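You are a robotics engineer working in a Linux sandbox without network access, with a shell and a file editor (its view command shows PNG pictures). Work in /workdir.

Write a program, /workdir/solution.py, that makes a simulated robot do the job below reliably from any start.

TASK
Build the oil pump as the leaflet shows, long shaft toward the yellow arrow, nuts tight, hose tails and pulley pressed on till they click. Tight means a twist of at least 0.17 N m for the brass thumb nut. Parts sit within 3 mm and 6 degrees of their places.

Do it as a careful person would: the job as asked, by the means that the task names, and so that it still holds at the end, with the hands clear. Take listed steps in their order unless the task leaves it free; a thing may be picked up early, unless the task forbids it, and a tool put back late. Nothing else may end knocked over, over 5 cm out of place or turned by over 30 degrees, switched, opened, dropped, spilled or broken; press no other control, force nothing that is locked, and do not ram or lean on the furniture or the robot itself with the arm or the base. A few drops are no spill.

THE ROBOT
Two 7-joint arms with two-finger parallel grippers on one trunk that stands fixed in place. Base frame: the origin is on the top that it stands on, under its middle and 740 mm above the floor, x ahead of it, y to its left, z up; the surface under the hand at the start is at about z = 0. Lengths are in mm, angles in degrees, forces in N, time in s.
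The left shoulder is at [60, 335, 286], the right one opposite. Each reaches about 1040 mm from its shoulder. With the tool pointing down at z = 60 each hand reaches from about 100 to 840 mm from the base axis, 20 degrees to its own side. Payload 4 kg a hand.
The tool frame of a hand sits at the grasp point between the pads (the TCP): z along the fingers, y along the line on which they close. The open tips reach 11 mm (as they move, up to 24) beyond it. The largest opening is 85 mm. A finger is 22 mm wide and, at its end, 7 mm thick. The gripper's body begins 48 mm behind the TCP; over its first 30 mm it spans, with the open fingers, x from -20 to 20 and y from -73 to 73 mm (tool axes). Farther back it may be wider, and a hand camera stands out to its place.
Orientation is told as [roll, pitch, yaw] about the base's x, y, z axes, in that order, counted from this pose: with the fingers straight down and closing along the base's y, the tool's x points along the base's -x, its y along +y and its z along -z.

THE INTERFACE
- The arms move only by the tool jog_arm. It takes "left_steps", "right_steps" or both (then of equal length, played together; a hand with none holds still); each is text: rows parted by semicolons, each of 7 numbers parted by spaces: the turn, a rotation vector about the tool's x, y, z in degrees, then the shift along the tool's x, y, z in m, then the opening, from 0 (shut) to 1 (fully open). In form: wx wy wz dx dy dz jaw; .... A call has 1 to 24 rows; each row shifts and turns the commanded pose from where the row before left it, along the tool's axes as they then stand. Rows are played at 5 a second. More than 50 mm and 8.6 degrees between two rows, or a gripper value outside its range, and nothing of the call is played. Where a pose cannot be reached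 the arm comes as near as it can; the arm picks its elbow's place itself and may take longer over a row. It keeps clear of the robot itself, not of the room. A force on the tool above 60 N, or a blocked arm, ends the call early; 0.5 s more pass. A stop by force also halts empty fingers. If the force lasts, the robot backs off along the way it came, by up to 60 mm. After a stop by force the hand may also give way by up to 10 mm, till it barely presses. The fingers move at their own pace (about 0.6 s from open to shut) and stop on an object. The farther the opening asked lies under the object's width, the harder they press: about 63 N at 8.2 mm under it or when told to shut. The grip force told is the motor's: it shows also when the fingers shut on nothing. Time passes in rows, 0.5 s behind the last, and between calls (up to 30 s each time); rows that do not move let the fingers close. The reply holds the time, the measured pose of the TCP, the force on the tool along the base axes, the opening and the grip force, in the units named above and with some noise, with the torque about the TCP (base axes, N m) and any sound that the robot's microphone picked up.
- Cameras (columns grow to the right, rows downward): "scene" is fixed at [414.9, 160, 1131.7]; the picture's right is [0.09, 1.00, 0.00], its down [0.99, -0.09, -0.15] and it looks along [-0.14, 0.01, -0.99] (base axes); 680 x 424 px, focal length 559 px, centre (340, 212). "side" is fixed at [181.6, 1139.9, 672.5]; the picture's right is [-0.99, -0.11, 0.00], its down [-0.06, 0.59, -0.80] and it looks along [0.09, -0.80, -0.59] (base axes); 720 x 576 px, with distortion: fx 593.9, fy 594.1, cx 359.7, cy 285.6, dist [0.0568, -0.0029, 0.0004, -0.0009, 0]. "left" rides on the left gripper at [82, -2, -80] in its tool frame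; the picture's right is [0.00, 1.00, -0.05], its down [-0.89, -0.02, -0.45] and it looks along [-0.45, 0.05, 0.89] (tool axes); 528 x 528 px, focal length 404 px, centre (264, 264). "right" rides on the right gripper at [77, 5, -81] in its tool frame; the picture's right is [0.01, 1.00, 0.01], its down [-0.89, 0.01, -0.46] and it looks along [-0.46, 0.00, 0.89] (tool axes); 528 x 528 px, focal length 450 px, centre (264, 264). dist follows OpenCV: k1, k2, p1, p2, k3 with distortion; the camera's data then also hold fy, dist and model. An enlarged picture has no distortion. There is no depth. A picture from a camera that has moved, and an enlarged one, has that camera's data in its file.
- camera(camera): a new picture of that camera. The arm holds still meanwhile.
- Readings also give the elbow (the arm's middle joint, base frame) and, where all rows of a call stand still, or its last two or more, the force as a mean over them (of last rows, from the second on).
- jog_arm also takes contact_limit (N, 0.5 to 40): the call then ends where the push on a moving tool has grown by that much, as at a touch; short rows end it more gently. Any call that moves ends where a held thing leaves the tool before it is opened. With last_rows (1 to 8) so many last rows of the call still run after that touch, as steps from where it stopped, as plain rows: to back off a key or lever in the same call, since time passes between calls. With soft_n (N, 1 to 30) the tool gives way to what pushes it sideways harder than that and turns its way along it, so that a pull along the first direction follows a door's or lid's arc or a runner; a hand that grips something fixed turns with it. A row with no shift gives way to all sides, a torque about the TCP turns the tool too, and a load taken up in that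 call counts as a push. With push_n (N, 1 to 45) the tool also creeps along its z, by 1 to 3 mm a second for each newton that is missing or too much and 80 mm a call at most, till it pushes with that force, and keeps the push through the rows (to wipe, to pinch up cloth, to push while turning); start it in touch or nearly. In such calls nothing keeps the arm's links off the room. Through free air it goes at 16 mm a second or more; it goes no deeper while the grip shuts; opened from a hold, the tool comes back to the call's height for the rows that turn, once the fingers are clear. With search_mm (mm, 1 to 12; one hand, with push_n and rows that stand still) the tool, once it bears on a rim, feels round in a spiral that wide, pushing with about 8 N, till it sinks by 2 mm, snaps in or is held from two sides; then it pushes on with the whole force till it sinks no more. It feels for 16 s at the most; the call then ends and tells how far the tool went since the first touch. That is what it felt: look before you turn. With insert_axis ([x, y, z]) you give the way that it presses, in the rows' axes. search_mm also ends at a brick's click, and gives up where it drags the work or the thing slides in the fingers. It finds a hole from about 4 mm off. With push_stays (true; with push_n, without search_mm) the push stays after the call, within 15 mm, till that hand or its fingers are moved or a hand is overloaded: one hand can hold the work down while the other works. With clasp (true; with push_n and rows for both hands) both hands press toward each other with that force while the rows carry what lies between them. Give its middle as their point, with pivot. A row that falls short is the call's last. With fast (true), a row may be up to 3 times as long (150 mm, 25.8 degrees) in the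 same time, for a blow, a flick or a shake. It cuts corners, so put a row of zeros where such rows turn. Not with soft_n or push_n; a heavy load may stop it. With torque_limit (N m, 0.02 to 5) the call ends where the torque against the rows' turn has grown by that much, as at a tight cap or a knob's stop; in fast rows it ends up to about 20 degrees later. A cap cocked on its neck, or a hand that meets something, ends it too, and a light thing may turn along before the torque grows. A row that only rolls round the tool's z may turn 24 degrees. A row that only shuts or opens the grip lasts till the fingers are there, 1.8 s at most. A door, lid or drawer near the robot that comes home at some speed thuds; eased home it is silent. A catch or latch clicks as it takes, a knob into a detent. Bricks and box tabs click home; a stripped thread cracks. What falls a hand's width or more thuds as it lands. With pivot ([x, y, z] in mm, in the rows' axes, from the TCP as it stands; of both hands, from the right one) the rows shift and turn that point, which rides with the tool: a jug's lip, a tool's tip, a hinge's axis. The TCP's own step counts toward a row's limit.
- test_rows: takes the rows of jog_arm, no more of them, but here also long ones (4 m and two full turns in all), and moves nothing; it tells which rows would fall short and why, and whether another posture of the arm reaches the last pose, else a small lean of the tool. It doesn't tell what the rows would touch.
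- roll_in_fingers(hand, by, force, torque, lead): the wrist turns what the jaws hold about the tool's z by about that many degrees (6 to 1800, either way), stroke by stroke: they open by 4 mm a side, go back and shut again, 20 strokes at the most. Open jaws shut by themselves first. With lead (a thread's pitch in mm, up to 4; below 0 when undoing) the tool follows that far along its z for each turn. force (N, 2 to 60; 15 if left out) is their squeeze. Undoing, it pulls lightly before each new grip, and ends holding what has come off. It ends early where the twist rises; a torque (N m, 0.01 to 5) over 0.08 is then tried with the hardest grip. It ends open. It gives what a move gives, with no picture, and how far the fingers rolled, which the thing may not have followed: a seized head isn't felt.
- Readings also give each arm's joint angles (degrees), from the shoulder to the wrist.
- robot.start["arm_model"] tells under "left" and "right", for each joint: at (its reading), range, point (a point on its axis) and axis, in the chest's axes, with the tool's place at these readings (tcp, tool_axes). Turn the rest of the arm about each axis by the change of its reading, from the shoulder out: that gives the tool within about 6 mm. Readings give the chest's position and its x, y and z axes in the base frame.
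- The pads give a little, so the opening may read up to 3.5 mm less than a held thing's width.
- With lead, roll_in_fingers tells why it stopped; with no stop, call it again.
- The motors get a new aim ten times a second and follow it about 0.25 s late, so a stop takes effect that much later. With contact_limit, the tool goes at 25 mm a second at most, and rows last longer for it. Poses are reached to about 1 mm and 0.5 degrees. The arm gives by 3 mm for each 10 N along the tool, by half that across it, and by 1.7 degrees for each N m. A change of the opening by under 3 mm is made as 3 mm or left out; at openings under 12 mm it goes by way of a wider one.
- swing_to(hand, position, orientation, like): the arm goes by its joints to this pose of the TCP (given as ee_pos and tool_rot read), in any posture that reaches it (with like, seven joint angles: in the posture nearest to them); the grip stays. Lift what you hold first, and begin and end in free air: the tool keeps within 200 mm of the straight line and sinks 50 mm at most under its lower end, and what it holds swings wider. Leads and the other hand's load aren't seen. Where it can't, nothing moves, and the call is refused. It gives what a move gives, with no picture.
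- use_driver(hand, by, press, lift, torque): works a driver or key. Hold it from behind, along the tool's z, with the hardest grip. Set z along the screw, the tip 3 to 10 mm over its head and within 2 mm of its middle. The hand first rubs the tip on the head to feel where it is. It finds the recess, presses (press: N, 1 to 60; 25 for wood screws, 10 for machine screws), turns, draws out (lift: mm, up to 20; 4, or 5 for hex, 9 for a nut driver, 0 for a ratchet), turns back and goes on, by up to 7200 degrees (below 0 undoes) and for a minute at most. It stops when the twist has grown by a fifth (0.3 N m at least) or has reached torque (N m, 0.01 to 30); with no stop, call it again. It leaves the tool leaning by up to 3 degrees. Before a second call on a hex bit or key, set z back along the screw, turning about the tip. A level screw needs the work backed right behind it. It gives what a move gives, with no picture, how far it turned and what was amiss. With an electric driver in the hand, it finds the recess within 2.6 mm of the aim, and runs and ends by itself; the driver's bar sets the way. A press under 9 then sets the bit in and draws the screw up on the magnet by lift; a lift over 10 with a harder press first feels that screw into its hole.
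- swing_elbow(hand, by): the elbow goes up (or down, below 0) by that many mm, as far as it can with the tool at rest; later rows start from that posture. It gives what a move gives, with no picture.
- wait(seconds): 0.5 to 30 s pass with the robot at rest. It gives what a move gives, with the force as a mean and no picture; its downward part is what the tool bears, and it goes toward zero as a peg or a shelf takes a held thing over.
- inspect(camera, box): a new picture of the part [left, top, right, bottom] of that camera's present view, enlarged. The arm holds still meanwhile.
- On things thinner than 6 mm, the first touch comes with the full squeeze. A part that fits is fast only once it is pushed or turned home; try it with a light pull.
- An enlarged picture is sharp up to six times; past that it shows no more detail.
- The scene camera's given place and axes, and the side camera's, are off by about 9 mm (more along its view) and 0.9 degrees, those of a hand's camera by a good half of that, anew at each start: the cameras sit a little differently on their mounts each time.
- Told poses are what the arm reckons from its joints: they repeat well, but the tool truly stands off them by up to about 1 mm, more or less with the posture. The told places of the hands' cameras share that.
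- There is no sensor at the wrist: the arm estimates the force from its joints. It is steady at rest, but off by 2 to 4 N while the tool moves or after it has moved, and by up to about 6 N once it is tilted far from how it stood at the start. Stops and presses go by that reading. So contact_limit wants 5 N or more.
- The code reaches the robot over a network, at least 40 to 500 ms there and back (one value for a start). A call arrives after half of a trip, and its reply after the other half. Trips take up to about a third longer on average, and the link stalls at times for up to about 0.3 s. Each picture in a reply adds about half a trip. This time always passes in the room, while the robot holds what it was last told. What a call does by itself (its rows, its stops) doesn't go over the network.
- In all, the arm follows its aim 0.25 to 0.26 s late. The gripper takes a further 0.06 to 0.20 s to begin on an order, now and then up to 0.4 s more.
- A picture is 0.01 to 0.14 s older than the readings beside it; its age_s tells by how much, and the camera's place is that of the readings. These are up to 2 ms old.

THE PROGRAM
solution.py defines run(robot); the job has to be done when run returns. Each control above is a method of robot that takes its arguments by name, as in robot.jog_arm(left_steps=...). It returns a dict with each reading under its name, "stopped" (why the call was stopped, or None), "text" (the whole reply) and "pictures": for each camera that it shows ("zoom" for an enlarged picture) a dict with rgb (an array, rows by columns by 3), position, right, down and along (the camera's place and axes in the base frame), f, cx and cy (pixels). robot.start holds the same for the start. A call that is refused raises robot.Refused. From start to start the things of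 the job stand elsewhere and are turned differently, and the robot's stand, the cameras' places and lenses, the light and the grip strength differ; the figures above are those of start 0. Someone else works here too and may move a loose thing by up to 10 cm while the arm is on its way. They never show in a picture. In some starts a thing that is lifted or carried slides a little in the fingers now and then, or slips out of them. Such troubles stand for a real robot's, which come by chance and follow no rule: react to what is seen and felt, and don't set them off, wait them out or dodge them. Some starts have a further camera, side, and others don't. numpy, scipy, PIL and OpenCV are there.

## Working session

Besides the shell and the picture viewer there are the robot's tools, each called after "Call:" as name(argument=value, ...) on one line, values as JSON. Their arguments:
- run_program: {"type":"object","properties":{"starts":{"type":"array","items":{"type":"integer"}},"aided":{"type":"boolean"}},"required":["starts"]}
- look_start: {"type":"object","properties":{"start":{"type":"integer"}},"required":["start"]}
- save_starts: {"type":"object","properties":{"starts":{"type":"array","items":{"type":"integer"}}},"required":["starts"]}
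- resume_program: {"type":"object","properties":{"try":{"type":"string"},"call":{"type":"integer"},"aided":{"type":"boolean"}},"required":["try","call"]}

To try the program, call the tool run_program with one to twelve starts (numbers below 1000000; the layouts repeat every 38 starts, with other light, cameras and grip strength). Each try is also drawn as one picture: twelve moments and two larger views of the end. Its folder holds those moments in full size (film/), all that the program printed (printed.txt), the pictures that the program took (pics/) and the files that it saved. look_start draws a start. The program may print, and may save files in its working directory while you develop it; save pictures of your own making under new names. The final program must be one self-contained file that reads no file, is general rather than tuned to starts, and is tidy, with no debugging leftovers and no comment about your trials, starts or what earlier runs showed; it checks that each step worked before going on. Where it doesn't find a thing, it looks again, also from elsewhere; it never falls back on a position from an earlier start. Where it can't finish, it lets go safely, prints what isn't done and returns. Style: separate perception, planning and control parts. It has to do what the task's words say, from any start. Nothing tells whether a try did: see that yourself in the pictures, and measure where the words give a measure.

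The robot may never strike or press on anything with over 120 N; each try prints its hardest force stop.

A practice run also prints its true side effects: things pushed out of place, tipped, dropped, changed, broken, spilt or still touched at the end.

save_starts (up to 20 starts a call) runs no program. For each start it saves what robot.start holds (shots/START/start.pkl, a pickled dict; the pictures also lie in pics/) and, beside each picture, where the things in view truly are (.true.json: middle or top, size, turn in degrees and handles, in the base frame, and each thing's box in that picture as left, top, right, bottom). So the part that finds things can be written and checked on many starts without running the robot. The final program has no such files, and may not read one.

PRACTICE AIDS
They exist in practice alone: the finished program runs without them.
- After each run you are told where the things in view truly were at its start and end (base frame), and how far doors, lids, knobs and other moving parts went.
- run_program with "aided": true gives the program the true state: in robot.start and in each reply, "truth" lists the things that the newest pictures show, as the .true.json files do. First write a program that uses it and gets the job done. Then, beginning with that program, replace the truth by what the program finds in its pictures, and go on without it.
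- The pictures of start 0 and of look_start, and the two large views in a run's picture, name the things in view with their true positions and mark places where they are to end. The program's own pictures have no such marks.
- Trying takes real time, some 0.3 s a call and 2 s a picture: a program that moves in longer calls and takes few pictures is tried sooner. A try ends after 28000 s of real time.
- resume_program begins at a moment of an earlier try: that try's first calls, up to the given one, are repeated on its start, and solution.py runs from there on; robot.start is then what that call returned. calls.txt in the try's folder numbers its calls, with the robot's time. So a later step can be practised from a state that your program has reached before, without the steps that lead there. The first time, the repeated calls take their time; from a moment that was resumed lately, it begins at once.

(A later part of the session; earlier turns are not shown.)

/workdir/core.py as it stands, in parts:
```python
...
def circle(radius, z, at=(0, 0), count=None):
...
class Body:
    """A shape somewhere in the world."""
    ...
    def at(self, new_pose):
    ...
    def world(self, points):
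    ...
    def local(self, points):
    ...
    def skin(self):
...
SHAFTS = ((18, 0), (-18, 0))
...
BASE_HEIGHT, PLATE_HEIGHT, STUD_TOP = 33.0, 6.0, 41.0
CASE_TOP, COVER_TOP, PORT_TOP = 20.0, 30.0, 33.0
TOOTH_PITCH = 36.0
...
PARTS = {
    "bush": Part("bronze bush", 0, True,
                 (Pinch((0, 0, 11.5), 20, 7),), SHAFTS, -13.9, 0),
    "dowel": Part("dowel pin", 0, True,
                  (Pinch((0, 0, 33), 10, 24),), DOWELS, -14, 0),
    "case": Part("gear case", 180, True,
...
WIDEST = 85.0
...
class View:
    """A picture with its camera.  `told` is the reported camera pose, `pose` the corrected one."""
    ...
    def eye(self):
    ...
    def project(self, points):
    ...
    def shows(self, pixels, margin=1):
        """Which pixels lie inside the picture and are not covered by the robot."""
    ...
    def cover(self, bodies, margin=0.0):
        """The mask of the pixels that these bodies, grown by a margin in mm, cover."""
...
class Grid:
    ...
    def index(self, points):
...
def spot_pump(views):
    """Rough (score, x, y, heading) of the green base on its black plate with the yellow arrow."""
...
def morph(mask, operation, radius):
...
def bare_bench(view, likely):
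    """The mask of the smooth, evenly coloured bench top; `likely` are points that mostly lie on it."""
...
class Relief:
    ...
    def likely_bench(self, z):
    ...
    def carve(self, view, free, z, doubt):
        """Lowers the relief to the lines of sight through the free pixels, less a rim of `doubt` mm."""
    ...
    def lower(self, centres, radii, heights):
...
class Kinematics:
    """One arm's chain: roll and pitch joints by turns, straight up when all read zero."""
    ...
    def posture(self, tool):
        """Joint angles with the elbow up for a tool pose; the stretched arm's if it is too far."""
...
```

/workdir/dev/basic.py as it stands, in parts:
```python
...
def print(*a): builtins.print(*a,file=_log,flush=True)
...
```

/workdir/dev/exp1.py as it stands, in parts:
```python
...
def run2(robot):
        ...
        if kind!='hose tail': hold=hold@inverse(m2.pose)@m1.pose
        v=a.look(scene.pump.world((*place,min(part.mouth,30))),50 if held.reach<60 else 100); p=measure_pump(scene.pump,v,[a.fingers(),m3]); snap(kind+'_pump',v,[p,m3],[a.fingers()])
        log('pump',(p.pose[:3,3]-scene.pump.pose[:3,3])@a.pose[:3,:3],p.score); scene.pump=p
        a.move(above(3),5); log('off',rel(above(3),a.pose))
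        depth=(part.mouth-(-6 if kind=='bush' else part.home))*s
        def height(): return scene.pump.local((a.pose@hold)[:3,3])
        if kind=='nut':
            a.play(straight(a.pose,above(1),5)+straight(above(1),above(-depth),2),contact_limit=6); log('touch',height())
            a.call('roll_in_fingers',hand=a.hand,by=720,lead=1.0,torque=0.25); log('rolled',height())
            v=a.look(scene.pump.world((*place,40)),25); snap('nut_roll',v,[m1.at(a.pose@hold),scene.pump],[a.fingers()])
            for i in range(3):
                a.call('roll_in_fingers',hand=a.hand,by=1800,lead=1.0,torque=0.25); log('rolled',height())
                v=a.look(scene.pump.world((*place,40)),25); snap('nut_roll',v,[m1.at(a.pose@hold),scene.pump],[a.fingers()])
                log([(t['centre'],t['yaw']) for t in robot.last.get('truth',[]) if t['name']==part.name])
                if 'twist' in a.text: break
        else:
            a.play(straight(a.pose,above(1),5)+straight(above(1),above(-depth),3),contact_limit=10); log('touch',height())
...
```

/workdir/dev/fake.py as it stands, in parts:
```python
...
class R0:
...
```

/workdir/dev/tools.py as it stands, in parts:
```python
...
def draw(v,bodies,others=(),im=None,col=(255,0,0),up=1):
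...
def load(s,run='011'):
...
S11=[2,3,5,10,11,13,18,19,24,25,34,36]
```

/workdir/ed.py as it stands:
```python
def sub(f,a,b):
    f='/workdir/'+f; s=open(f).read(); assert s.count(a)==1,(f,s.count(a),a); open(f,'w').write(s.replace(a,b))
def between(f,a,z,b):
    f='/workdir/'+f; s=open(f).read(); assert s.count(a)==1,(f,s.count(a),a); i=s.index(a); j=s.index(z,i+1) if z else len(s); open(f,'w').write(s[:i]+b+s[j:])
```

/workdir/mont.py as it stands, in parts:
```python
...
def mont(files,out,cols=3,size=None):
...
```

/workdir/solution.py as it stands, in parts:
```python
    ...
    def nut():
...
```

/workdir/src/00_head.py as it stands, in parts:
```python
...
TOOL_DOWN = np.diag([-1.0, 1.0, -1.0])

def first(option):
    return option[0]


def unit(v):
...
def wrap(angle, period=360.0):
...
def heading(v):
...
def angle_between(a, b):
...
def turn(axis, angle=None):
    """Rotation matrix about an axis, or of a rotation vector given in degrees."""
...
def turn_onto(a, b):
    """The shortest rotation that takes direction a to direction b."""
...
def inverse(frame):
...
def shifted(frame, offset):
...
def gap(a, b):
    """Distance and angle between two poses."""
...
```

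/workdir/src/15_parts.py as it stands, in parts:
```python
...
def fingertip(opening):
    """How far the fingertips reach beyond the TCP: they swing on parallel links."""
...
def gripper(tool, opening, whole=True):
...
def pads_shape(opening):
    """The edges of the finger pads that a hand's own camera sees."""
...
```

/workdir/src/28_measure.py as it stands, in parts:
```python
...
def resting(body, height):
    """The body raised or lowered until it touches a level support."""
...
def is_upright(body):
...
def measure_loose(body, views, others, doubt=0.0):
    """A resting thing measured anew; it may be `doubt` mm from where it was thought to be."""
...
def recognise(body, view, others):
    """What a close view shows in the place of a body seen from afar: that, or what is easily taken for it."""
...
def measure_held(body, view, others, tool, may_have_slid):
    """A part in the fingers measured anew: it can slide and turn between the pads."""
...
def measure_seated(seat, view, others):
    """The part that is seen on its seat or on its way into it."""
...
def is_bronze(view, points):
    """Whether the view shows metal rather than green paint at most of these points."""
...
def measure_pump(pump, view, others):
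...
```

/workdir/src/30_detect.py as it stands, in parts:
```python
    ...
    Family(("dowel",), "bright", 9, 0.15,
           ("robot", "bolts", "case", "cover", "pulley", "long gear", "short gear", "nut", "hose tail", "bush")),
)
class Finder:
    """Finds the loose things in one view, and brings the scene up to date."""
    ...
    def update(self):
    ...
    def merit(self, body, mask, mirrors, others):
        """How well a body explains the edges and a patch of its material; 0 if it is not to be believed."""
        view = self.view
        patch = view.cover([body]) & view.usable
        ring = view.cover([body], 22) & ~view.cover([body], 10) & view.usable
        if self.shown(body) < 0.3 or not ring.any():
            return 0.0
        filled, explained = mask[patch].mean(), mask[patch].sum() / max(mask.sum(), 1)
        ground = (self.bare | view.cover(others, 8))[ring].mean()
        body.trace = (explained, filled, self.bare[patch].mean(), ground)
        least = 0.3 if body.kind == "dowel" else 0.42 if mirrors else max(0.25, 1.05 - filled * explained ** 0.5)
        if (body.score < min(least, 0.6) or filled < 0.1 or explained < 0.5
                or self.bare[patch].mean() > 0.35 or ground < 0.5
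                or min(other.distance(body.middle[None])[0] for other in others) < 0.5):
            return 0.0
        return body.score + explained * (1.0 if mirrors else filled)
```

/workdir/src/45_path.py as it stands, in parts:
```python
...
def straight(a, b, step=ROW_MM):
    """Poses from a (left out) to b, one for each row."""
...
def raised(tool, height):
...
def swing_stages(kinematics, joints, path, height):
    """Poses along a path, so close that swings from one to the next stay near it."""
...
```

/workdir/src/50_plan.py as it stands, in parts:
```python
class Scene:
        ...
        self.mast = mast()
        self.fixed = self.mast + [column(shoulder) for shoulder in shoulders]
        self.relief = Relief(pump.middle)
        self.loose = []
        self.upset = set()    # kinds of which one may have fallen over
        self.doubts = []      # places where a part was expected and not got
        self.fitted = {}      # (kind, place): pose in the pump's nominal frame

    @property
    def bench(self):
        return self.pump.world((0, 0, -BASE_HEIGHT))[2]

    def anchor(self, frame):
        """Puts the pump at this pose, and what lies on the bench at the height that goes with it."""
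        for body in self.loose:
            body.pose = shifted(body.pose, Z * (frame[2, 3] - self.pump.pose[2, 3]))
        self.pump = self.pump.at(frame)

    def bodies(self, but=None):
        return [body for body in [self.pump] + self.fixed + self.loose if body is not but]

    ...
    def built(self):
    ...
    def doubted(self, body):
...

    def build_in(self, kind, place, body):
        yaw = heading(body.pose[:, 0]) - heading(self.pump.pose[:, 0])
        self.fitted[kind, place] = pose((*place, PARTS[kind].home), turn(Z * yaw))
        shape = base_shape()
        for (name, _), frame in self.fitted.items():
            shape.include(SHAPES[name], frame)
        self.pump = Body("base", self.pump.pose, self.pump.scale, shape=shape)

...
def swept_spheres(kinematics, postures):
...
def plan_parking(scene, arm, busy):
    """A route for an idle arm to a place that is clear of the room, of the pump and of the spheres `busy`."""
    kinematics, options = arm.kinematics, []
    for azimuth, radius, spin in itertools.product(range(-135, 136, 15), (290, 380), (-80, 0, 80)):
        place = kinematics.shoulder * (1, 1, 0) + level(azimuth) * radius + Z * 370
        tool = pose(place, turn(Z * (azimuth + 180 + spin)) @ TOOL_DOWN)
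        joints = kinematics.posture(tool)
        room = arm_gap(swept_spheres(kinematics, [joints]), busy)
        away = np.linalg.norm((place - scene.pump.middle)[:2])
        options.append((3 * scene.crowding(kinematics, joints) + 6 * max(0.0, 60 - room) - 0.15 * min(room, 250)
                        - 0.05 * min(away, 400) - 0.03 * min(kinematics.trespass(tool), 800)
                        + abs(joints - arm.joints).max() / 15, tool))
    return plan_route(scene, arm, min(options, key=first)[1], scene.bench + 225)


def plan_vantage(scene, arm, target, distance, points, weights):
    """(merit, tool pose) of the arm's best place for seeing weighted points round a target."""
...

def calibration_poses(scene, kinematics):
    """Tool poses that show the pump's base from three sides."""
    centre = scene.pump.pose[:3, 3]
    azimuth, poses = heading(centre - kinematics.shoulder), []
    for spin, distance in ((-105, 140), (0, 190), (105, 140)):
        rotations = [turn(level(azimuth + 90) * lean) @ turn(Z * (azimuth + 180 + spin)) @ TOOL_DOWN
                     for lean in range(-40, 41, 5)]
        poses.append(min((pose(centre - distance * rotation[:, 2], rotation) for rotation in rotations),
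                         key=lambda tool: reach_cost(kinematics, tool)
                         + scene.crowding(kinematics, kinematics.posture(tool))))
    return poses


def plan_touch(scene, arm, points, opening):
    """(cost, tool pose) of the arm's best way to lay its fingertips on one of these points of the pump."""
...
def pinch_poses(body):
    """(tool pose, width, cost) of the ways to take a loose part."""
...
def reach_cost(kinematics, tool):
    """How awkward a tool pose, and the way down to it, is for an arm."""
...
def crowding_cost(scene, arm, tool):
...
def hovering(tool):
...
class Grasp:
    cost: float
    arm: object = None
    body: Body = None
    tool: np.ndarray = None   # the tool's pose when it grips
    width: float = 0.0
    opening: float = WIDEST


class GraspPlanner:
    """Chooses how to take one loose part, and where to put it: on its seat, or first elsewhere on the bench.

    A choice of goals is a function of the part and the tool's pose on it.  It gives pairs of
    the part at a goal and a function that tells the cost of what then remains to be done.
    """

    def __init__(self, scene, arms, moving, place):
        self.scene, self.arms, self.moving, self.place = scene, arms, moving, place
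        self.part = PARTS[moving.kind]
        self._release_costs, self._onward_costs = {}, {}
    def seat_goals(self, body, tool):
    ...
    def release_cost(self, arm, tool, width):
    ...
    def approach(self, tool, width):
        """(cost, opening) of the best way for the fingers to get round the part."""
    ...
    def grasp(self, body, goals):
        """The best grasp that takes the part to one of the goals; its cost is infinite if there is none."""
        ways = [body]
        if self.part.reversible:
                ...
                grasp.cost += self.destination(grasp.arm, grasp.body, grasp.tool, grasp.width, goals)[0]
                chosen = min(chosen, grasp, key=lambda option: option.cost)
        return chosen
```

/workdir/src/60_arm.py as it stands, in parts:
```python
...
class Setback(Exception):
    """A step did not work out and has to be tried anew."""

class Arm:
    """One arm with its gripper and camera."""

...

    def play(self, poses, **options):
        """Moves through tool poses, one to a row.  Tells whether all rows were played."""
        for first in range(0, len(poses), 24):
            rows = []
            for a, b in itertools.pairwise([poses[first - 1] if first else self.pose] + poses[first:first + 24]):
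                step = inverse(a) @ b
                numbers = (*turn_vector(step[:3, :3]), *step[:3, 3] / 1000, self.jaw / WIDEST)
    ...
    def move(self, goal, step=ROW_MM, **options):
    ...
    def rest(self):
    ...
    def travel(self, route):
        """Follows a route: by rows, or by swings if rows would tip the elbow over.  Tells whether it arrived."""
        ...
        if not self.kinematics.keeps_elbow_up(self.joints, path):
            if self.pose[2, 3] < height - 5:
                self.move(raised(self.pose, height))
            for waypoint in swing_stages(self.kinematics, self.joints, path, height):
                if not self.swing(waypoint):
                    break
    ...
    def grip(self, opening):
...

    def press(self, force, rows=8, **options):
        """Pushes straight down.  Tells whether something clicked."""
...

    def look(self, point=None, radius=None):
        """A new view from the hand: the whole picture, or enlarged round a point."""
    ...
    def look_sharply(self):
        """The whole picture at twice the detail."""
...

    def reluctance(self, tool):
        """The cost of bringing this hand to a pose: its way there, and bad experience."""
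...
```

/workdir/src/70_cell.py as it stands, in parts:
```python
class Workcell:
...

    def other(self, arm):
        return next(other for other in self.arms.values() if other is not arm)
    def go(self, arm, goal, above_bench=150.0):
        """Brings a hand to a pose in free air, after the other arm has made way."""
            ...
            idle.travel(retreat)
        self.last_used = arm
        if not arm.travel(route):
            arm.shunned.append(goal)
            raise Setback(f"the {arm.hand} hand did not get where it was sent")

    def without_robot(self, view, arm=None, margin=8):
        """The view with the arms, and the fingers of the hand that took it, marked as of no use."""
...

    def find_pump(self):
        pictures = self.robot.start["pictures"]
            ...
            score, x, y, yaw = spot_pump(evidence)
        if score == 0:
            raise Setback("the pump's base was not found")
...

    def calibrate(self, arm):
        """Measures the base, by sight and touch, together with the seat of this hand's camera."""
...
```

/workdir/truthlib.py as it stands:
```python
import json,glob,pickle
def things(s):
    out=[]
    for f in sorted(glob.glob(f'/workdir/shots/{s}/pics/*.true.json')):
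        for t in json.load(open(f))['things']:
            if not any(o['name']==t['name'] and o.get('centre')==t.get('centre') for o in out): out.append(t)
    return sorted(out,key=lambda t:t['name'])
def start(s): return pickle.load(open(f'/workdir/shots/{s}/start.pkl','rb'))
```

```bash
cd /workdir && sed -i 's/key=first/key=rating/g' src/*.py && python3 - <<'E'
from ed import *
sub('src/00_head.py','''def first(option):
''','''def rating(option):
    """The cost or merit at the head of a tuple."""
''')
f='src/30_detect.py'
between(f,'        body.trace =','                or self.bare[patch].mean() > 0.35','''        least = 0.42 if mirrors or body.reach > 60 else np.clip(1.05 - filled * explained ** 0.5, 0.25, 0.6)
        if body.kind == "block" or body.kind == "dowel" and body.pose[2, 3] > self.scene.bench + 3:
            least = 0.3
        if (body.score < least or filled < 0.1 or explained < 0.5
''')
f='src/60_arm.py'
between(f,'class Arm:','    def play(','''class Dropped(Setback):
    """The part has left the fingers."""

    def __init__(self, body):
        super().__init__(f"the {PARTS[body.kind].name} slipped out of the fingers")
        self.body = body


@dataclass
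class Load:
    """A part in the fingers."""
    body: Body                # in the tool's frame, as the camera sees it
    bias: np.ndarray          # from there to where it truly is
    width: float

    @property
    def pose(self):
        return self.body.pose @ self.bias


class Arm:
    """One arm with its gripper and camera."""

    def __init__(self, robot, hand):
        self.robot, self.hand = robot, hand
        self.kinematics = Kinematics(robot.start, hand)
        self.jaw, self.load, self.clicks = WIDEST, None, 0
        self._read(robot.start)
        self.correction = np.eye(4)
        self.lens = View(robot.start["pictures"][hand])
        self.mount = inverse(self.pose) @ self.lens.told
        self.lens.usable = ~self.lens.cover([self.fingers()], 4)
        self.pump_pose = None     # where this arm reckons the pump to be
        self.shunned = []         # tool poses that did not work

    def _read(self, reply):
        rotation = Rotation.from_euler("xyz", reply[f"{self.hand}_tool_rot"], degrees=True).as_matrix()
        self.pose = pose(reply[f"{self.hand}_ee_pos"], rotation @ TOOL_DOWN)
        self.joints = np.array(reply[f"{self.hand}_joint angles"], float)
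        self.force = np.array(reply[f"{self.hand}_force"], float)
        self.opening = float(reply[f"{self.hand}_opening"])
        self.stopped = reply["stopped"]
        self.clicks += any(sound in reply["text"].partition("heard:")[2] for sound in ("snap", "click"))

    def call(self, control, **arguments):
        self._read(getattr(self.robot, control)(**arguments))
        if self.load and self.opening < self.load.width - 2.5:
            load, self.load = self.load, None
            self.grip(0)
            if self.opening < 3:
                raise Dropped(load.body.at(self.pose @ load.pose))
            self.load = Load(load.body, load.bias, self.opening)

''')
between(f,'        for first in range(0, len(poses), 24):','                step = inverse','''        for k in range(0, len(poses), 24):
            rows = []
            for a, b in itertools.pairwise([poses[k - 1] if k else self.pose] + poses[k:k + 24]):
''')
sub(f,'''            if self.pose[2, 3] < height - 5:
                self.move(raised(self.pose, height))
            for waypoint in swing_stages(self.kinematics, self.joints, path, height):
''','''            height += 40
            if self.pose[2, 3] < height - 5:
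                self.move(raised(self.pose, height))
            for waypoint in swing_stages(self.kinematics, self.joints, path, height):
''')
between(f,'    def press(','    def look(','''    def rise(self, distance):
        self.move(shifted(self.pose, distance * Z), 20)

    def push(self, force, poses, **options):
        """Pushes straight down while the tool goes through these poses."""
        axis = [round(float(value), 5) for value in -Z @ self.pose[:3, :3]]
        self.play(poses, push_n=force, insert_axis=axis, **options)

    def press(self, force, done):
        """Pushes down ever harder, up to this force, until `done()`, giving way sideways; then eases off."""
        idle, given = self.force, np.zeros(3)
        for share in (0.45, 0.75, 1.0, 1.0):
            give = (self.force - idle) * (0.15, 0.15, 0)
            given += give
            self.push(share * force, [shifted(self.pose, give)] * 5)
            if done():
                break
        self.push(8, straight(self.pose, shifted(self.pose, -given), 2) + [shifted(self.pose, -given)] * 6)

    def fingers(self):
        return gripper(self.pose, self.opening, whole=False)

    def held(self):
        return self.load.body.at(self.pose @ self.load.pose)

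    def let_go(self):
        """Opens the fingers, and lifts them clear of the part."""
        top = self.held().skin[:, 2].max()
        self.load = None
        self.grip(self.opening + 8)
        self.rise(max(45, top + 15 - self.fingers().skin[:, 2].min()))

''')
between(f,'    def reluctance(',None,'''    def distrust(self, tool):
        """The cost of a pose near which things have gone wrong."""
        return 40 * sum(d < 20 and a < 35 for d, a in (gap(tool, shunned) for shunned in self.shunned))

    def reluctance(self, tool):
        """The cost of bringing this hand to a pose from where it is."""
        return self.distrust(tool) + abs(self.kinematics.posture(tool) - self.joints).max() / 40


''')
f='src/70_cell.py'
sub(f,'''        self.last_used = arm
        if not arm.travel(route):''','''        self.last_used = arm
        if arm.pump_pose is not None:
            scene.anchor(arm.pump_pose)
        if not arm.travel(route):''')
sub(f,'''    def other(self, arm):''','''    @property
    def ready_arms(self):
        return [arm for arm in self.arms.values() if arm.pump_pose is not None]

    def other(self, arm):''')
between(f,'    def find_pump(self):','        if score == 0:','''    def close_up(self, arm, body, margin):
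        return self.without_robot(arm.look(body.middle, body.reach + margin), arm, 0)

    def get_ready(self):
        """Finds the pump's base and lets each hand measure it."""
        pictures = self.robot.start["pictures"]
        for attempt in range(3):
            if not self.ready_arms:
                if attempt:
                    pictures = {name: self.robot.camera(camera=name)["pictures"][name] for name in pictures}
                self.find_pump(pictures)
            for arm in sorted(self.arms.values(), key=lambda arm: gap(arm.pose, self.scene.pump.pose)[0]):
                if arm not in self.ready_arms:
                    with contextlib.suppress(Setback):
                        self.calibrate(arm, 105 - 25 * attempt)
        if not self.ready_arms:
            raise Setback("the pump's base could not be measured")

    def find_pump(self, pictures):
        views = {name: self.without_robot(View(picture), self.arms.get(name), 12) for name, picture in pictures.items()}
        evidence = [View(picture) for picture in pictures.values()]
        score, x, y, yaw = spot_pump(evidence)
        for arm, swing in itertools.product(self.arms.values(), (1, -2)):
            if score > 0.14:
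                break
            rotation = turn(X * (-25 if arm.hand == "left" else 25) * swing) @ arm.pose[:3, :3]
            arm.move(pose(arm.pose[:3, 3], rotation))
            evidence.append(arm.look())
            score, x, y, yaw = spot_pump(evidence)
''')
between(f,'    def calibrate(self, arm):',None,'''    def calibrate(self, arm, spin):
        """Measures the base, by sight and touch, together with the seat of this hand's camera."""
        scene = self.scene
        left, middle, right = calibration_poses(scene, arm.kinematics, spin)
        arm.jaw, views, pad_views = 30.0, [], []
        for tool in sorted([left, right], key=arm.reluctance) + [middle]:
            self.go(arm, tool, 160)
            arm.grip(arm.jaw)
            views.append(self.without_robot(arm.look(scene.pump.middle, 90), arm))
            pads = Body("pads", arm.pose, shape=pads_shape(arm.opening))
            pad_views.append((arm.look(pads.middle, 32), pads))
        results = [(*calibrate(views, scene.pump, *pair, 15), pair) for pair in pad_views]
        base, correction, pair = max(results, key=lambda result: result[0].score)
        if base.score < 0.5:
            raise Setback("the pump's base was not recognised")
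        scene.pump, arm.correction, arm.jaw = base, correction, 8.0
        _, tool = plan_touch(scene, arm, base.world([(0, 24, 0), (0, -24, 0)]), arm.jaw)
        if tool is not None:
            self.go(arm, shifted(tool, 60 * Z), 100)
            arm.move(shifted(tool, 7 * Z), 20)
            if not arm.move(shifted(tool, -8 * Z), 1.5, contact_limit=6):
                arm.push(8, [arm.pose] * 4)
                felt = base.at(shifted(base.pose, Z * (arm.pose[2, 3] - tool[2, 3])))
                result = calibrate(views, felt, *pair, 0.01)
                if result[0].score > base.score - 0.15:
                    scene.pump, arm.correction = result
            arm.rise(60)
        arm.pump_pose = scene.pump.pose

    def watch(self, arm):
        """Takes a sharp view from where the hand is, and brings the scene up to date with it."""
        scene = self.scene
        arm.rest()
        view = self.without_robot(arm.look_sharply(), arm, 4)
        bare = bare_bench(view, scene.relief.likely_bench(scene.bench))
        if bare.any():
            Finder(view, bare, scene).update()
        known = view.cover([scene.pump] + scene.loose, 12) & view.usable
        scene.relief.carve(view, bare | known, scene.bench, 2)
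        return view

    def search(self, centre, spread, kinds, most_views):
        """Looks over the bench, first near a centre, until all parts of these kinds are known."""
        scene, grid = self.scene, self.scene.relief.grid
        points = grid.points(scene.bench)
        away = np.linalg.norm((points - centre)[..., :2], axis=-1)
        interest = np.exp(-away / spread) + 0.01 * np.exp(-away / 500)
        for count in range(most_views):
            if all(map(scene.knows_all, kinds)):
                break
            low = morph(scene.relief.height < 100, cv2.MORPH_DILATE, 3)
            weights = interest * np.where(low, 1.0, 0.1) * morph(scene.relief.bench, cv2.MORPH_DILATE, 8)
            target = points[np.unravel_index(ndimage.gaussian_filter(weights, 10).argmax(), grid.shape)]
            options, distance = [], min(490, 280 + spread + 60 * count)
            for arm in self.ready_arms:
                merit, tool = plan_vantage(scene, arm, target, distance, points[::3, ::3].reshape(-1, 3),
                                           weights[::3, ::3].ravel())
                options.append((merit + 8 * (arm is self.last_used), arm, tool))
            _, arm, tool = max(options, key=rating)
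            interest[np.linalg.norm(points - target, axis=-1) < 130] *= 0.4
            if tool is not None:
                arm.jaw = WIDEST
                arm.shunned.append(tool)
                with contextlib.suppress(Setback):
                    self.go(arm, tool, 250)
                view = self.watch(arm)
                view.usable = morph(view.usable, cv2.MORPH_ERODE, 25)
                interest[view.shows(view.project(points), 60) & (unit(view.eye - points)[..., 2] > 0.65)] *= 0.08


''')
f='src/50_plan.py'
sub(f,'''def calibration_poses(scene, kinematics):
    """Tool poses that show the pump's base from three sides."""''','''def calibration_poses(scene, kinematics, apart):
    """Tool poses that show the pump's base from three sides, so many degrees apart."""''')
sub(f,'((-105, 140), (0, 190), (105, 140))','((-apart, 140), (0, 190), (apart, 140))')
E
cat > src/80_job.py <<'E'
# ======================================================================================
# The job
# ======================================================================================

ATTEMPTS = 8              # for each part
PRESS_FORCE = 45.0
NUT_TORQUES = (0.45, 0.3)


class Handling(Workcell):
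    """Taking loose parts, and putting them down."""

    def __init__(self, robot):
        super().__init__(robot)
        self.last_seen = {}   # kind: where one went missing

    def miss(self, body, fallen=False):
        """Notes that a part is no longer where it was."""
        self.scene.loose = [other for other in self.scene.loose if np.linalg.norm(other.middle - body.middle) > 6]
        self.last_seen[body.kind] = body.middle
        if fallen:
            self.scene.upset.add(body.kind)

    def choose(self, kind, place):
        """(part, grasp) for the next part of a kind: straight to its place if that goes well, else to the bench."""
        scene = self.scene
        if kind in self.last_seen:
            self.search(self.last_seen.pop(kind), 90, [kind], 4)
        if not any(body.kind == kind and scene.doubted(body) < 2 for body in scene.loose):
            self.search(scene.pump.middle, 500, [kind], 12)
        planners = [GraspPlanner(scene, self.ready_arms, body, place) for body in scene.loose if body.kind == kind]
        options = []
        for direct, planner in itertools.product((True, False), planners):
            body = planner.moving
            in_the_way = body.skin[:, 2].min() > scene.pump.pose[2, 3] - 15
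            extra = 70 * scene.doubted(body) - 200 * in_the_way + 70 * (not direct)
            if all(cost > extra + 50 * (not direct) for cost, _, _ in options):
                grasp = planner.grasp(body, planner.seat_goals if direct else planner.bench_goals)
                options.append((grasp.cost + extra, body, grasp))
        cost, body, grasp = min(options, key=rating, default=(np.inf, None, None))
        if np.isinf(cost):
            for planner in planners:
                self.miss(planner.moving)
            raise Setback(f"no {PARTS[kind].name} was {'within reach' if planners else 'found'}")
        return body, grasp

    def take(self, body, grasp):
        """Looks at a part from close by, grips it and lifts it."""
        scene, arm = self.scene, grasp.arm
        arm.jaw, bench = grasp.opening, scene.bench
        arm.shunned.append(grasp.tool)
        self.go(arm, hovering(grasp.tool))
        expected = grasp.body.at(shifted(grasp.body.pose, (scene.bench - bench) * Z))
        others = scene.bodies(body)
        seen = recognise(expected, self.close_up(arm, expected, 25 if body.kind in GEARS else 14), others)
        if seen.score < (0.25 if scene.doubted(body) else 0.42):
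            scene.doubts.append(body.middle)
            self.miss(body)
            raise Setback(f"the {PARTS[body.kind].name} was not where it had been")
        scene.loose[scene.loose.index(body)] = seen
        if seen.kind != body.kind or gap(seen.pose, expected.pose)[1] > 45:
            arm.shunned.pop()
            seen.lead = 0.3
            raise Setback(f"the {PARTS[body.kind].name} had been mistaken")
        tool = carried_over(grasp.tool, grasp.body, seen)
        arm.move(tool @ pose(-55 * Z), 20, contact_limit=12)
        arm.move(tool, 5, contact_limit=9)
        if gap(arm.pose, tool)[0] < 3:
            arm.grip(0)
        if not -4 < arm.opening - grasp.width < 2.5:
            arm.grip(grasp.opening)
            arm.move(hovering(tool), 20)
            scene.doubts.append(seen.middle)
            self.miss(seen, fallen=True)
            raise Setback(f"the {PARTS[body.kind].name} was not gripped")
        arm.shunned.pop()
        scene.loose.remove(seen)
        view = self.close_up(arm, seen, 4)
        held, bias = measure_held(seen, view, others, arm.pose, False), pose()
        if is_upright(seen):
            standing = measure_loose(seen, [view], others)
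            held = measure_held(standing, view, others, arm.pose, False)
            if max(gap(held.pose, standing.pose)) < 3:
                bias = inverse(held.pose) @ standing.pose
        arm.load = Load(held.at(inverse(arm.pose) @ held.pose), bias, arm.opening)
        arm.move(shifted(arm.pose, 25 * Z), 6)

    def check_load(self, arm):
        """Measures how the part now sits in the fingers."""
        body = arm.load.body.at(arm.pose @ arm.load.body.pose)
        seen = measure_held(body, self.close_up(arm, body, 8), [self.scene.pump], arm.pose, True)
        if seen.score > 0.25:
            arm.load.body = seen.at(inverse(arm.pose) @ seen.pose)

    def destination(self, arm, place, on_bench=False):
        """Where the part in the hand is best put, on its seat or on the bench; None if it cannot be."""
        held = arm.held()
        planner = GraspPlanner(self.scene, self.ready_arms, held, place)
        goals = planner.bench_goals if on_bench else planner.seat_goals
        return planner.destination(arm, held, arm.pose, arm.opening, goals)[1]

    def put_down(self, arm, place):
        """Sets the part on the bench where it can best be taken again."""
        goal = self.destination(arm, place, on_bench=True)
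        if goal is None:
            raise Setback(f"there was no room to put the {PARTS[arm.load.body.kind].name} down")
        arm.shunned.append(goal.pose @ inverse(arm.load.pose))
        self.go(arm, shifted(goal.pose, 25 * Z) @ inverse(arm.load.pose))
        arm.shunned.pop()
        self.check_load(arm)
        tool = goal.pose @ inverse(arm.load.pose)
        arm.move(shifted(tool, 12 * Z), 5, contact_limit=9)
        arm.move(shifted(tool, -1.5 * Z), 2, contact_limit=6)
        self.scene.loose.append(goal)
        arm.let_go()

    def fetch(self, kind, place):
        """(arm, goal) once a part of this kind is in a hand in such a way that it can go to its place."""
        for _ in range(4):
            for arm in self.ready_arms:
                if arm.load:
                    self.put_down(arm, place)
            body, grasp = self.choose(kind, place)
            self.take(body, grasp)
            goal = self.destination(grasp.arm, place) if grasp.direct else None
            if goal:
                return grasp.arm, goal
        raise Setback(f"no hand could bring the {PARTS[kind].name} to its place")


class Assembly(Handling):
    """Fitting the parts to the pump, one after the other."""

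    def build(self):
        self.get_ready()
        self.search(self.scene.pump.middle, 500, list(PARTS), 9)
        for kind, part in PARTS.items():
            for place in part.places:
                self.fit(kind, place)

    def fit(self, kind, place):
        """Fetches a part, puts it in, and makes sure by sight and touch that it is home."""
        scene, yaw, trouble = self.scene, None, None
        for _ in range(ATTEMPTS):
            try:
                felt_home = False
                if yaw is None:
                    arm, goal = self.fetch(kind, place)
                    yaw, felt_home = self.insert(arm, place, goal)
                seen = self.examine(arm, kind, place, yaw)
                rise = np.inf if seen is None else scene.pump.local(seen.pose[:3, 3])[2] - PARTS[kind].home
                if not (felt_home and rise < 2):
                    rise = self.drive_home(arm, kind, place, yaw, seen, felt_home)
                if abs(rise) < 2:
                    scene.build_in(kind, place, seen or scene.seat(kind, place, yaw=yaw))
                    return
                stuck, yaw = scene.seat(kind, place, PARTS[kind].home + max(rise, 0), yaw), None
                if rise > 0 and seen:
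                    scene.loose.append(stuck)
                else:
                    self.miss(stuck, fallen=True)
                raise Setback(f"the {PARTS[kind].name} did not go home")
            except Setback as setback:
                trouble = setback
                print(f"Trying again: {setback}.")
                if isinstance(setback, Dropped):
                    self.miss(setback.body, fallen=True)
                    if np.linalg.norm(scene.pump.local(setback.body.pose[:3, 3])[:2] - place) < 8:
                        arm, yaw = self.last_used, scene.yaw_of(setback.body)
        raise trouble

    def insert(self, arm, place, goal):
        """Puts the part in the hand into its place and lets go.  Gives its turn, and whether it was felt to go home."""
        scene, kind, part = self.scene, goal.kind, PARTS[goal.kind]
        for attempt in range(3):
            yaw = scene.yaw_of(goal)
            if kind == "short gear":
                driving = heading(scene.fitted["long gear", SHAFTS[0]][:, 0])
                yaw += wrap(TOOTH_PITCH / 2 - driving - yaw, TOOTH_PITCH)

            def tool_at(height):
                return scene.seat(kind, place, height, yaw).pose @ inverse(arm.load.pose)

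            self.go(arm, tool_at(part.mouth + 22), 100)
            self.check_load(arm)
            if max(gap(tool_at(part.mouth + 22), arm.pose)) < 4 or self.still_fits(arm, place, yaw):
                arm.move(tool_at(part.mouth + 8), 8)
                around = scene.pump.world((*place, min(part.mouth, COVER_TOP)))
                view = self.without_robot(arm.look(around, 50 if goal.reach < 60 else 100), arm, 0)
                scene.anchor(measure_pump(scene.pump, view, [arm.held()]).pose)
                arm.move(tool_at(part.mouth + 3), 5, contact_limit=10)
                clicks = arm.clicks
                if self.lower_in(arm, part, tool_at, attempt):
                    if part.fit == "thread":
                        return yaw, self.run_down(arm, place)
                    arm.let_go()
                    return yaw, part.fit == "loose" or part.fit == "snap" and arm.clicks > clicks
                arm.shunned.append(tool_at(part.release))
                arm.move(raised(arm.pose, tool_at(part.mouth + 22)[2, 3]), 8)
            goal = self.destination(arm, place)
            if goal is None:
                break
        raise Setback(f"the {part.name} did not go in")

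    def still_fits(self, arm, place, yaw):
        """Whether a part that has slid in the fingers can still be seated with this turn."""
        held = arm.held()
        planner = GraspPlanner(self.scene, self.ready_arms, held, place)
        tool = self.scene.seat(held.kind, place, planner.part.release, yaw).pose @ inverse(arm.load.pose)
        return bool(planner.seat_goals(held, arm.pose)) and np.isfinite(planner.release_cost(arm, tool, arm.opening))

    def lower_in(self, arm, part, tool_at, attempt):
        """Lowers the part into what guides it, feeling for the way.  Tells whether it is in far enough to let go."""
        clicks = arm.clicks

        def height():
            return self.scene.pump.local(arm.held().pose[:3, 3])[2]

        def pressed():
            return arm.clicks > clicks or height() < part.release + (0.3 if part.fit == "tight" else -3)

        arm.move(tool_at(part.release - 0.5), 3, contact_limit=6 if part.fit == "thread" else 10)
        if part.fit == "thread":
            if height() > part.mouth - 1.2:
                arm.push(8, [arm.pose] * 8, search_mm=2)
            return height() < part.mouth - 1.2 + attempt
        if part.fit != "loose":
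            if height() > part.mouth - 0.3 or attempt and height() > part.mouth - 2:
                arm.push(20, [arm.pose] * 8, search_mm=3)
            if not pressed():
                arm.press(PRESS_FORCE, pressed)
            return height() < part.mouth - 3
        for effort in range(4):
            if height() < part.home + 2:
                break
            if effort == 1:
                axis, swing = arm.held().pose, 20 if part.period == TOOTH_PITCH else 2
                arm.push(8, [axis @ pose(rotation=turn(Z * swing * np.sin(phase))) @ inverse(axis) @ arm.pose
                             for phase in np.linspace(0, 2 * np.pi, 21)])
            else:
                arm.push(15, [arm.pose] * 8, search_mm=3)
        return height() < part.home + 2 + 2 * attempt

    def run_down(self, arm, place):
        """Screws the nut between the fingers down its stud, and leaves it.  Tells whether it came tight."""
        top = self.scene.pump.world((*place, STUD_TOP))
        rotation = turn_onto(arm.pose[:3, 2], -Z) @ arm.pose[:3, :3]
        floor = self.scene.pump.world((*place, COVER_TOP + 7))[2] + fingertip(25 * self.scene.pump.scale)
        arm.load, tight = None, False
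        for call in range(6):
            start = pose((*top[:2], max(arm.pose[2, 3], floor)), rotation)
            if call or gap(arm.pose, start)[0] > 1.5:
                arm.grip(25 * self.scene.pump.scale + 8)
                arm.move(start, 5)
            arm.call("roll_in_fingers", hand=arm.hand, by=7 * STROKE, lead=self.scene.pump.scale,
                     torque=NUT_TORQUES[call > 2])
            arm.jaw, tight = arm.opening, "torque asked for" in (arm.stopped or "")
            if tight:
                break
        arm.grip(25 * self.scene.pump.scale + 8)
        arm.rise(45)
        return tight

    def examine(self, arm, kind, place, yaw):
        """The part as it is seen at its place, or None.  A second look is taken from another side."""
        scene = self.scene
        for look in range(2):
            seat = scene.seat(kind, place, yaw=yaw)
            if look or arm is not self.last_used or gap(arm.pose, seat.pose)[0] > 200:
                arm.jaw = 40.0
                self.go(arm, max(calibration_poses(scene, arm.kinematics, 70), key=lambda tool: gap(tool, arm.pose)[1]))
            view = self.close_up(arm, seat, max(15, 50 - seat.reach))
            scene.anchor(measure_pump(scene.pump, view, [seat]).pose)
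            seat = scene.seat(kind, place, yaw=yaw)
            seen = measure_seated(seat, view, [scene.pump.at(shifted(scene.pump.pose, -Z))])
            if seen.score > 0.33 and (kind != "bush" or is_bronze(view, seen.world(circle(8.2, 13.9)))):
                return seen
        return None

    def drive_home(self, arm, kind, place, yaw, seen, felt_home):
        """Presses or screws a part home.  Gives how far above home it is then felt; below it if it is not there."""
        scene, part = self.scene, PARTS[kind]
        if kind == "bush" and seen is None:
            return -np.inf
        force = PRESS_FORCE if part.fit in ("tight", "snap") else 22
        rise = max(self.press_on(scene.seat(kind, place, yaw=yaw), crown, force) for crown in part.crowns)
        if part.fit == "thread" and rise > -2 and (rise > 2 or not felt_home):
            self.tighten_anew(scene.seat(kind, place, part.home + rise), place)
            rise = self.press_on(scene.seat(kind, place), part.crowns[0], force)
        return rise

    def press_on(self, seat, crown, force):
        """Presses on a point of a part's top with shut fingers.  Gives how far above home that point then is."""
        scene, part, pump = self.scene, PARTS[seat.kind], self.scene.pump
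        _, tool, arm = min(((*plan_touch(scene, arm, [seat.world(crown)], 0), arm) for arm in self.ready_arms),
                           key=lambda option: option[0] - 12 * (option[2] is self.last_used))
        if tool is None:
            raise Setback(f"no hand could press on the {part.name}")
        arm.jaw = 0.0
        self.go(arm, shifted(tool, (part.mouth - part.home + 20) * Z), 100)
        tool = scene.pump.pose @ inverse(pump.pose) @ tool
        arm.grip(0)
        clicks = arm.clicks

        def rise():
            return (arm.pose[2, 3] - tool[2, 3]) / pump.scale

        arm.move(shifted(tool, -3 * Z), 3, contact_limit=8)
        if rise() > -2.5:
            arm.press(force, lambda: arm.clicks > clicks or rise() < (-3 if part.fit == "snap" else 0.3))
        felt = rise()
        arm.rise(50)
        return felt

    def tighten_anew(self, nut, place):
        """Backs a nut off a little, so that its thread can catch, and screws it down again."""
        scene = self.scene
        planner = GraspPlanner(scene, self.ready_arms, nut, place)
        grasp, pump = planner.grasp(nut, planner.seat_goals), scene.pump
        if np.isinf(grasp.cost):
            raise Setback("no hand could reach the nut")
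        arm = grasp.arm
        goal = planner.destination(arm, nut, grasp.tool, grasp.width, planner.seat_goals)[1]
        tool = pose(nut.pose[:3, 3], goal.pose[:3, :3]) @ inverse(nut.pose) @ grasp.tool
        arm.jaw = grasp.width + 8
        self.go(arm, shifted(tool, 50 * Z), 100)
        arm.move(scene.pump.pose @ inverse(pump.pose) @ tool, 5, contact_limit=9)
        arm.call("roll_in_fingers", hand=arm.hand, by=-3 * STROKE, lead=-pump.scale, force=60)
        if not self.run_down(arm, place):
            raise Setback("the nut did not come tight")

    def unfinished(self):
        fitted = self.scene.fitted if self.scene else {}
        return [part.name for kind, part in PARTS.items() for place in part.places if (kind, place) not in fitted]

    def clear_hands(self):
        """Puts down what is still held, and takes the hands away from the work."""
        for arm in self.ready_arms:
            for _ in range(3):
                if arm.load:
                    with contextlib.suppress(Setback):
                        self.put_down(arm, PARTS[arm.load.body.kind].places[0])
            if arm.load:
                with contextlib.suppress(Setback):
                    arm.move(resting(arm.held(), self.scene.bench).pose @ inverse(arm.load.pose), 5, contact_limit=7)
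                    arm.let_go()
        if self.last_used:
            idle = self.other(self.last_used)
            self.last_used.travel(plan_parking(self.scene, self.last_used, swept_spheres(idle.kinematics, [idle.joints])))


def run(robot):
    job = Assembly(robot)
    try:
        job.build()
        print("The oil pump is built.")
    except (Setback, robot.Refused) as trouble:
        print(f"Stopped: {trouble}. Not fitted: {', '.join(job.unfinished())}.")
    job.clear_hands()
E
python3 - <<'E'
import sys; sys.path.insert(0,'/workdir')
from ed import *
f='src/50_plan.py'
sub(f,'''    def build_in(self, kind, place, body):
        yaw = heading(body.pose[:, 0]) - heading(self.pump.pose[:, 0])
        self.fitted[kind, place] = pose((*place, PARTS[kind].home), turn(Z * yaw))
''','''    def yaw_of(self, body):
        return heading(body.pose[:, 0]) - heading(self.pump.pose[:, 0])

    def build_in(self, kind, place, body):
        self.fitted[kind, place] = pose((*place, PARTS[kind].home), turn(Z * self.yaw_of(body)))
''')
sub(f,'''    opening: float = WIDEST


''','''    opening: float = WIDEST
    direct: bool = False      # whether it leads to the part's seat


def carried_over(tool, planned, seen):
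    """A tool pose on a part, moved to where the part is now seen; only a flange's turn about its axis counts."""
    rotation = seen.pose[:3, :3] @ planned.pose[:3, :3].T
    if PARTS[seen.kind].period < 180:
        rotation = turn_onto(planned.axis, seen.axis)
    return pose(seen.pose[:3, 3], rotation) @ shifted(tool, -planned.pose[:3, 3])


''')
sub(f,'''                chosen = min(chosen, grasp, key=lambda option: option.cost)
''','''                chosen = min(chosen, grasp, key=lambda option: option.cost)
        chosen.direct = goals == self.seat_goals
''')
E
cd /workdir && python3 build.py && python3 -c "import core"
```

```text
(no output)
```

```bash
cd /workdir/dev && export OMP_NUM_THREADS=1 && cat > p2.py <<'E'
from fake import *
from multiprocessing import Pool
cv2.setNumThreads(1)
def one(s):
    c=Assembly(R0(s)); scene,V,T,D=load(s); c.scene=scene; scene.loose=T; out=[]; t0=time.time()
    scene.relief.lower([b.middle for b in T],[b.reach+15 for b in T],[0]*len(T))
    for a in c.arms.values(): a.pump_pose=scene.pump.pose
    c.search=lambda *a:None
    for kind,part in PARTS.items():
        for place in part.places:
            o=kind[:2]
            for i in range(3):
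                t=time.time()
                try: body,g=c.choose(kind,place)
                except Setback as e: o+='!!'+str(e); break
                o+=':%s%d/%d'%(g.arm.hand[0],g.cost,angle_between(g.tool[:3,2],-Z))+('(%.0fs)'%(time.time()-t) if time.time()-t>5 else '')
                scene.loose.remove(body); P=GraspPlanner(scene,c.ready_arms,g.body,place)
                goal=P.destination(g.arm,g.body,g.tool,g.width,P.seat_goals if g.direct else P.bench_goals)[1]
                if g.direct: break
                scene.loose.append(goal); o+='>'
            scene.build_in(kind,place,scene.seat(kind,place)); out.append(o)
    return s,' '.join(out),round(time.time()-t0)
if __name__=='__main__':
    for r in Pool(2).imap(one,[int(x) for x in sys.argv[1:]] or S11): print(*r,flush=True)
E
timeout 570 python3 p2.py
```

```text
2 bu:l33/0 bu:l95/44 do:l74/14 do:l74/0 ca:r23/0 lo:l14/0 sh:r41/0 co:l22/0 nu:r17/0 nu:r37/0 nu:r44/0 nu:l75/29>:l14/0 ho:r125/6(5s)>:l93/51 ho!!no hose tail was within reach pu:r16/0 24
3 bu:r19/0 bu:r19/0 do:l70/0 do:l66/14 ca:l19/0 lo:r24/0 sh:l56/10 co:r20/0 nu:l25/0 nu:r47/0 nu:l60/14(5s)>:l20/0 nu:l85/29>:l19/0 ho:l202/36(11s) ho:r147/36(5s) pu:l37/14 35
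5 bu:r21/0 bu:l45/0 do:r45/14 do:r55/0 ca:l51/0 lo:r15/0 sh:r33/0 co:r49/0 nu:l15/0 nu:r50/0 nu:l25/0 nu:l50/14>:r14/0 ho:r132/21 ho!!no hose tail was within reach pu:r24/0 16
10 bu:r30/0 bu:r30/0 do:r30/0 do:r29/0 ca:l29/0 lo:l81/44 sh:r57/0 co:l44/14 nu:l49/0(6s)>:r34/0 nu:l24/0 nu:l36/0 nu:l87/29>:r27/0 ho:r98/36 ho:l166/6>:l90/36 pu:r24/0 26
11 bu:l20/0 bu!!no bronze bush was within reach do:l67/0 do:l68/0 ca:l16/0 lo:l14/0 sh:r17/0 co:r69/14 nu:r15/0 nu:r25/0 nu:l27/0 nu:r51/0 ho:l94/51 ho!!no hose tail was within reach pu:l48/14 11
13 bu:r52/14 bu:r88/29 do:r54/14 do:r59/14 ca:l36/0 lo:r25/0 sh:r28/0 co:l33/0 nu:l21/0 nu:r24/0 nu:l14/0 nu:l45/0 ho:r121/6(6s)>:r97/51 ho:r126/6>:r92/51 pu:r61/29 25
18 bu:r32/0 bu:l45/0 do:r50/14 do:r53/14 ca:l15/0 lo:r15/0 sh:l14/0 co:r40/0 nu:l15/0 nu:r16/0 nu:l27/0 nu:l51/0 ho:r133/21(13s) ho:r174/23(7s)>:r99/36 pu:r51/29 31
19 bu:l23/0 bu!!no bronze bush was within reach do:r56/14 do:r70/14 ca:r30/0 lo:l19/0 sh:l30/0 co:l23/0 nu:l20/0 nu:l22/0 nu:l31/0 nu:r43/0 ho:l113/36 ho!!no hose tail was within reach pu:r29/0 11
24 bu:r20/0 bu:l50/0 do:l70/0 do:l70/0 ca:r40/0 lo:r151/11>:l98/48 sh:r84/14 co:r33/0 nu:l26/0 nu:l16/0 nu:r50/0 nu:l58/14>:r16/0 ho:l128/36(7s) ho:r113/6>:l90/36 pu:r16/0 33
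25 bu:r36/0 bu:l34/0 do:l76/0 do:l74/0 ca:r49/0 lo:r14/0 sh:r15/0 co:r21/0 nu:r19/0 nu:r19/0 nu:r34/0 nu:l58/14>:l15/0 ho:l196/21>:r97/36 ho!!no hose tail was within reach pu:r60/29 17
34 bu:l20/0 bu:l58/29 do:r79/29 do:r110/29 ca:l16/0 lo:l14/0 sh:r74/45 co:l23/0 nu:r18/0 nu:r38/0 nu:l45/0 nu:l65/14(7s)>:l15/0 ho:r140/21(13s) ho:l113/6(8s)>:r90/36 pu:l17/0 47
36 bu:l41/0 bu:r70/14 do:l74/0 do:l73/0 ca:r39/0 lo:r18/0 sh:r23/0 co:l19/0 nu:r24/0 nu:l21/0 nu:r31/0 nu:l122/29>:l15/0 ho:l138/8(8s)>:r87/51 ho:r291/36 pu:r16/0 27
```

```bash
cd /workdir/dev && export OMP_NUM_THREADS=1 && cat >> fake.py <<'E'
def staged(s):
    c=Assembly(R0(s)); scene,V,T,D=load(s); c.scene=scene; scene.loose=T
    for v in V:
        bare=bare_bench(v,scene.relief.likely_bench(scene.bench)); scene.relief.carve(v,bare|v.cover([scene.pump]+T,12)&v.usable,scene.bench,2)
    for a in c.arms.values(): a.pump_pose=scene.pump.pose
    c.search=lambda *a:None; c.V=V
    return c
E
python3 - <<'E'
import re
s=open('p2.py').read()
a=s.index('    c=Assembly'); b=s.index('    for kind,part')
open('p2.py','w').write(s[:a]+'    c=staged(s); scene=c.scene; out=[]; t0=time.time()\n'+s[b:])
E
cat > p3.py <<'E'
from fake import *
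ims=[]
for s,kind in ((2,'hose tail'),(5,'hose tail'),(11,'bush'),(11,'hose tail'),(19,'bush'),(19,'hose tail'),(25,'hose tail'),(36,'hose tail')):
    c=staged(s); scene=c.scene
    for b in [b for b in scene.loose if b.kind==kind]:
        P=GraspPlanner(scene,c.ready_arms,b,PARTS[kind].places[1])
        opts=[(cost+reach_cost(a.kinematics,t),P.approach(t,w)[0],crowding_cost(scene,a,t)) for t,w,cost in pinch_poses(b) for a in c.ready_arms]
        o=min(opts,key=sum,default=None)
        print(s,kind,scene.pump.local(b.middle).round(1),(b.axis@scene.pump.pose[:3,:3]).round(2),len(opts),np.round(o,0))
        if o is None or sum(o)>60:
            v=max(c.V,key=lambda v:v.shows(v.project(b.middle[None]),80)[0]*unit(v.eye-b.middle)[2]); u,w=v.project(b.middle).astype(int)
            ims.append(draw(v,[b],up=2)[2*w-160:2*w+160,2*u-160:2*u+160])
mont(ims,'/workdir/v/a.png',4,320)
E
python3 p3.py
```

```text
2 hose tail [ 18.1 152.8 -24.7] [-0.51  0.85 -0.1 ] 32 [15.  5. 36.]
2 hose tail [-465.6  -47.8  -24.7] [-0.99  0.14 -0.1 ] 32 [13.  3.  0.]
5 hose tail [-282.  -166.8  -24.7] [ 0.61  0.79 -0.1 ] 32 [ 4.  3. 10.]
5 hose tail [-365.1 -138.7  -24.7] [ 0.53 -0.84 -0.1 ] 32 [ inf  inf 181.]
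11 bush [ 236.8 -120.9  -26. ] [0. 0. 1.] 432 [6. 3. 0.]
11 bush [-12.1  55.9 -20. ] [0. 0. 1.] 432 [52. inf 36.]
11 hose tail [-172.7  -95.8  -24.7] [ 0.84 -0.54 -0.1 ] 32 [5. 3. 7.]
11 hose tail [-77.7 -54.9 -18.7] [ 0.05  0.99 -0.1 ] 32 [44. inf  2.]
19 bush [-74.   11.9 -20. ] [0. 0. 1.] 432 [inf inf  0.]
19 bush [374.3 -66.8 -26. ] [0. 0. 1.] 432 [6. 3. 0.]
19 hose tail [289.6  25.7 -24.7] [-0.98 -0.15 -0.1 ] 32 [5. 3. 0.]
19 hose tail [-39.9 163.  -24.7] [ 0.78  0.62 -0.1 ] 32 [inf inf  6.]
25 hose tail [-104.1  215.   -24.7] [-0.99 -0.02 -0.1 ] 32 [27.  5. 38.]
25 hose tail [-75.7 -49.8 -18.7] [ 0.41  0.91 -0.1 ] 32 [inf inf  0.]
36 hose tail [ -60.  -154.6  -24.7] [ 0.46 -0.88 -0.1 ] 32 [15.  3. 16.]
36 hose tail [-368.7  152.5  -24.7] [ 0.62 -0.78 -0.1 ] 32 [ inf  inf 111.]
```

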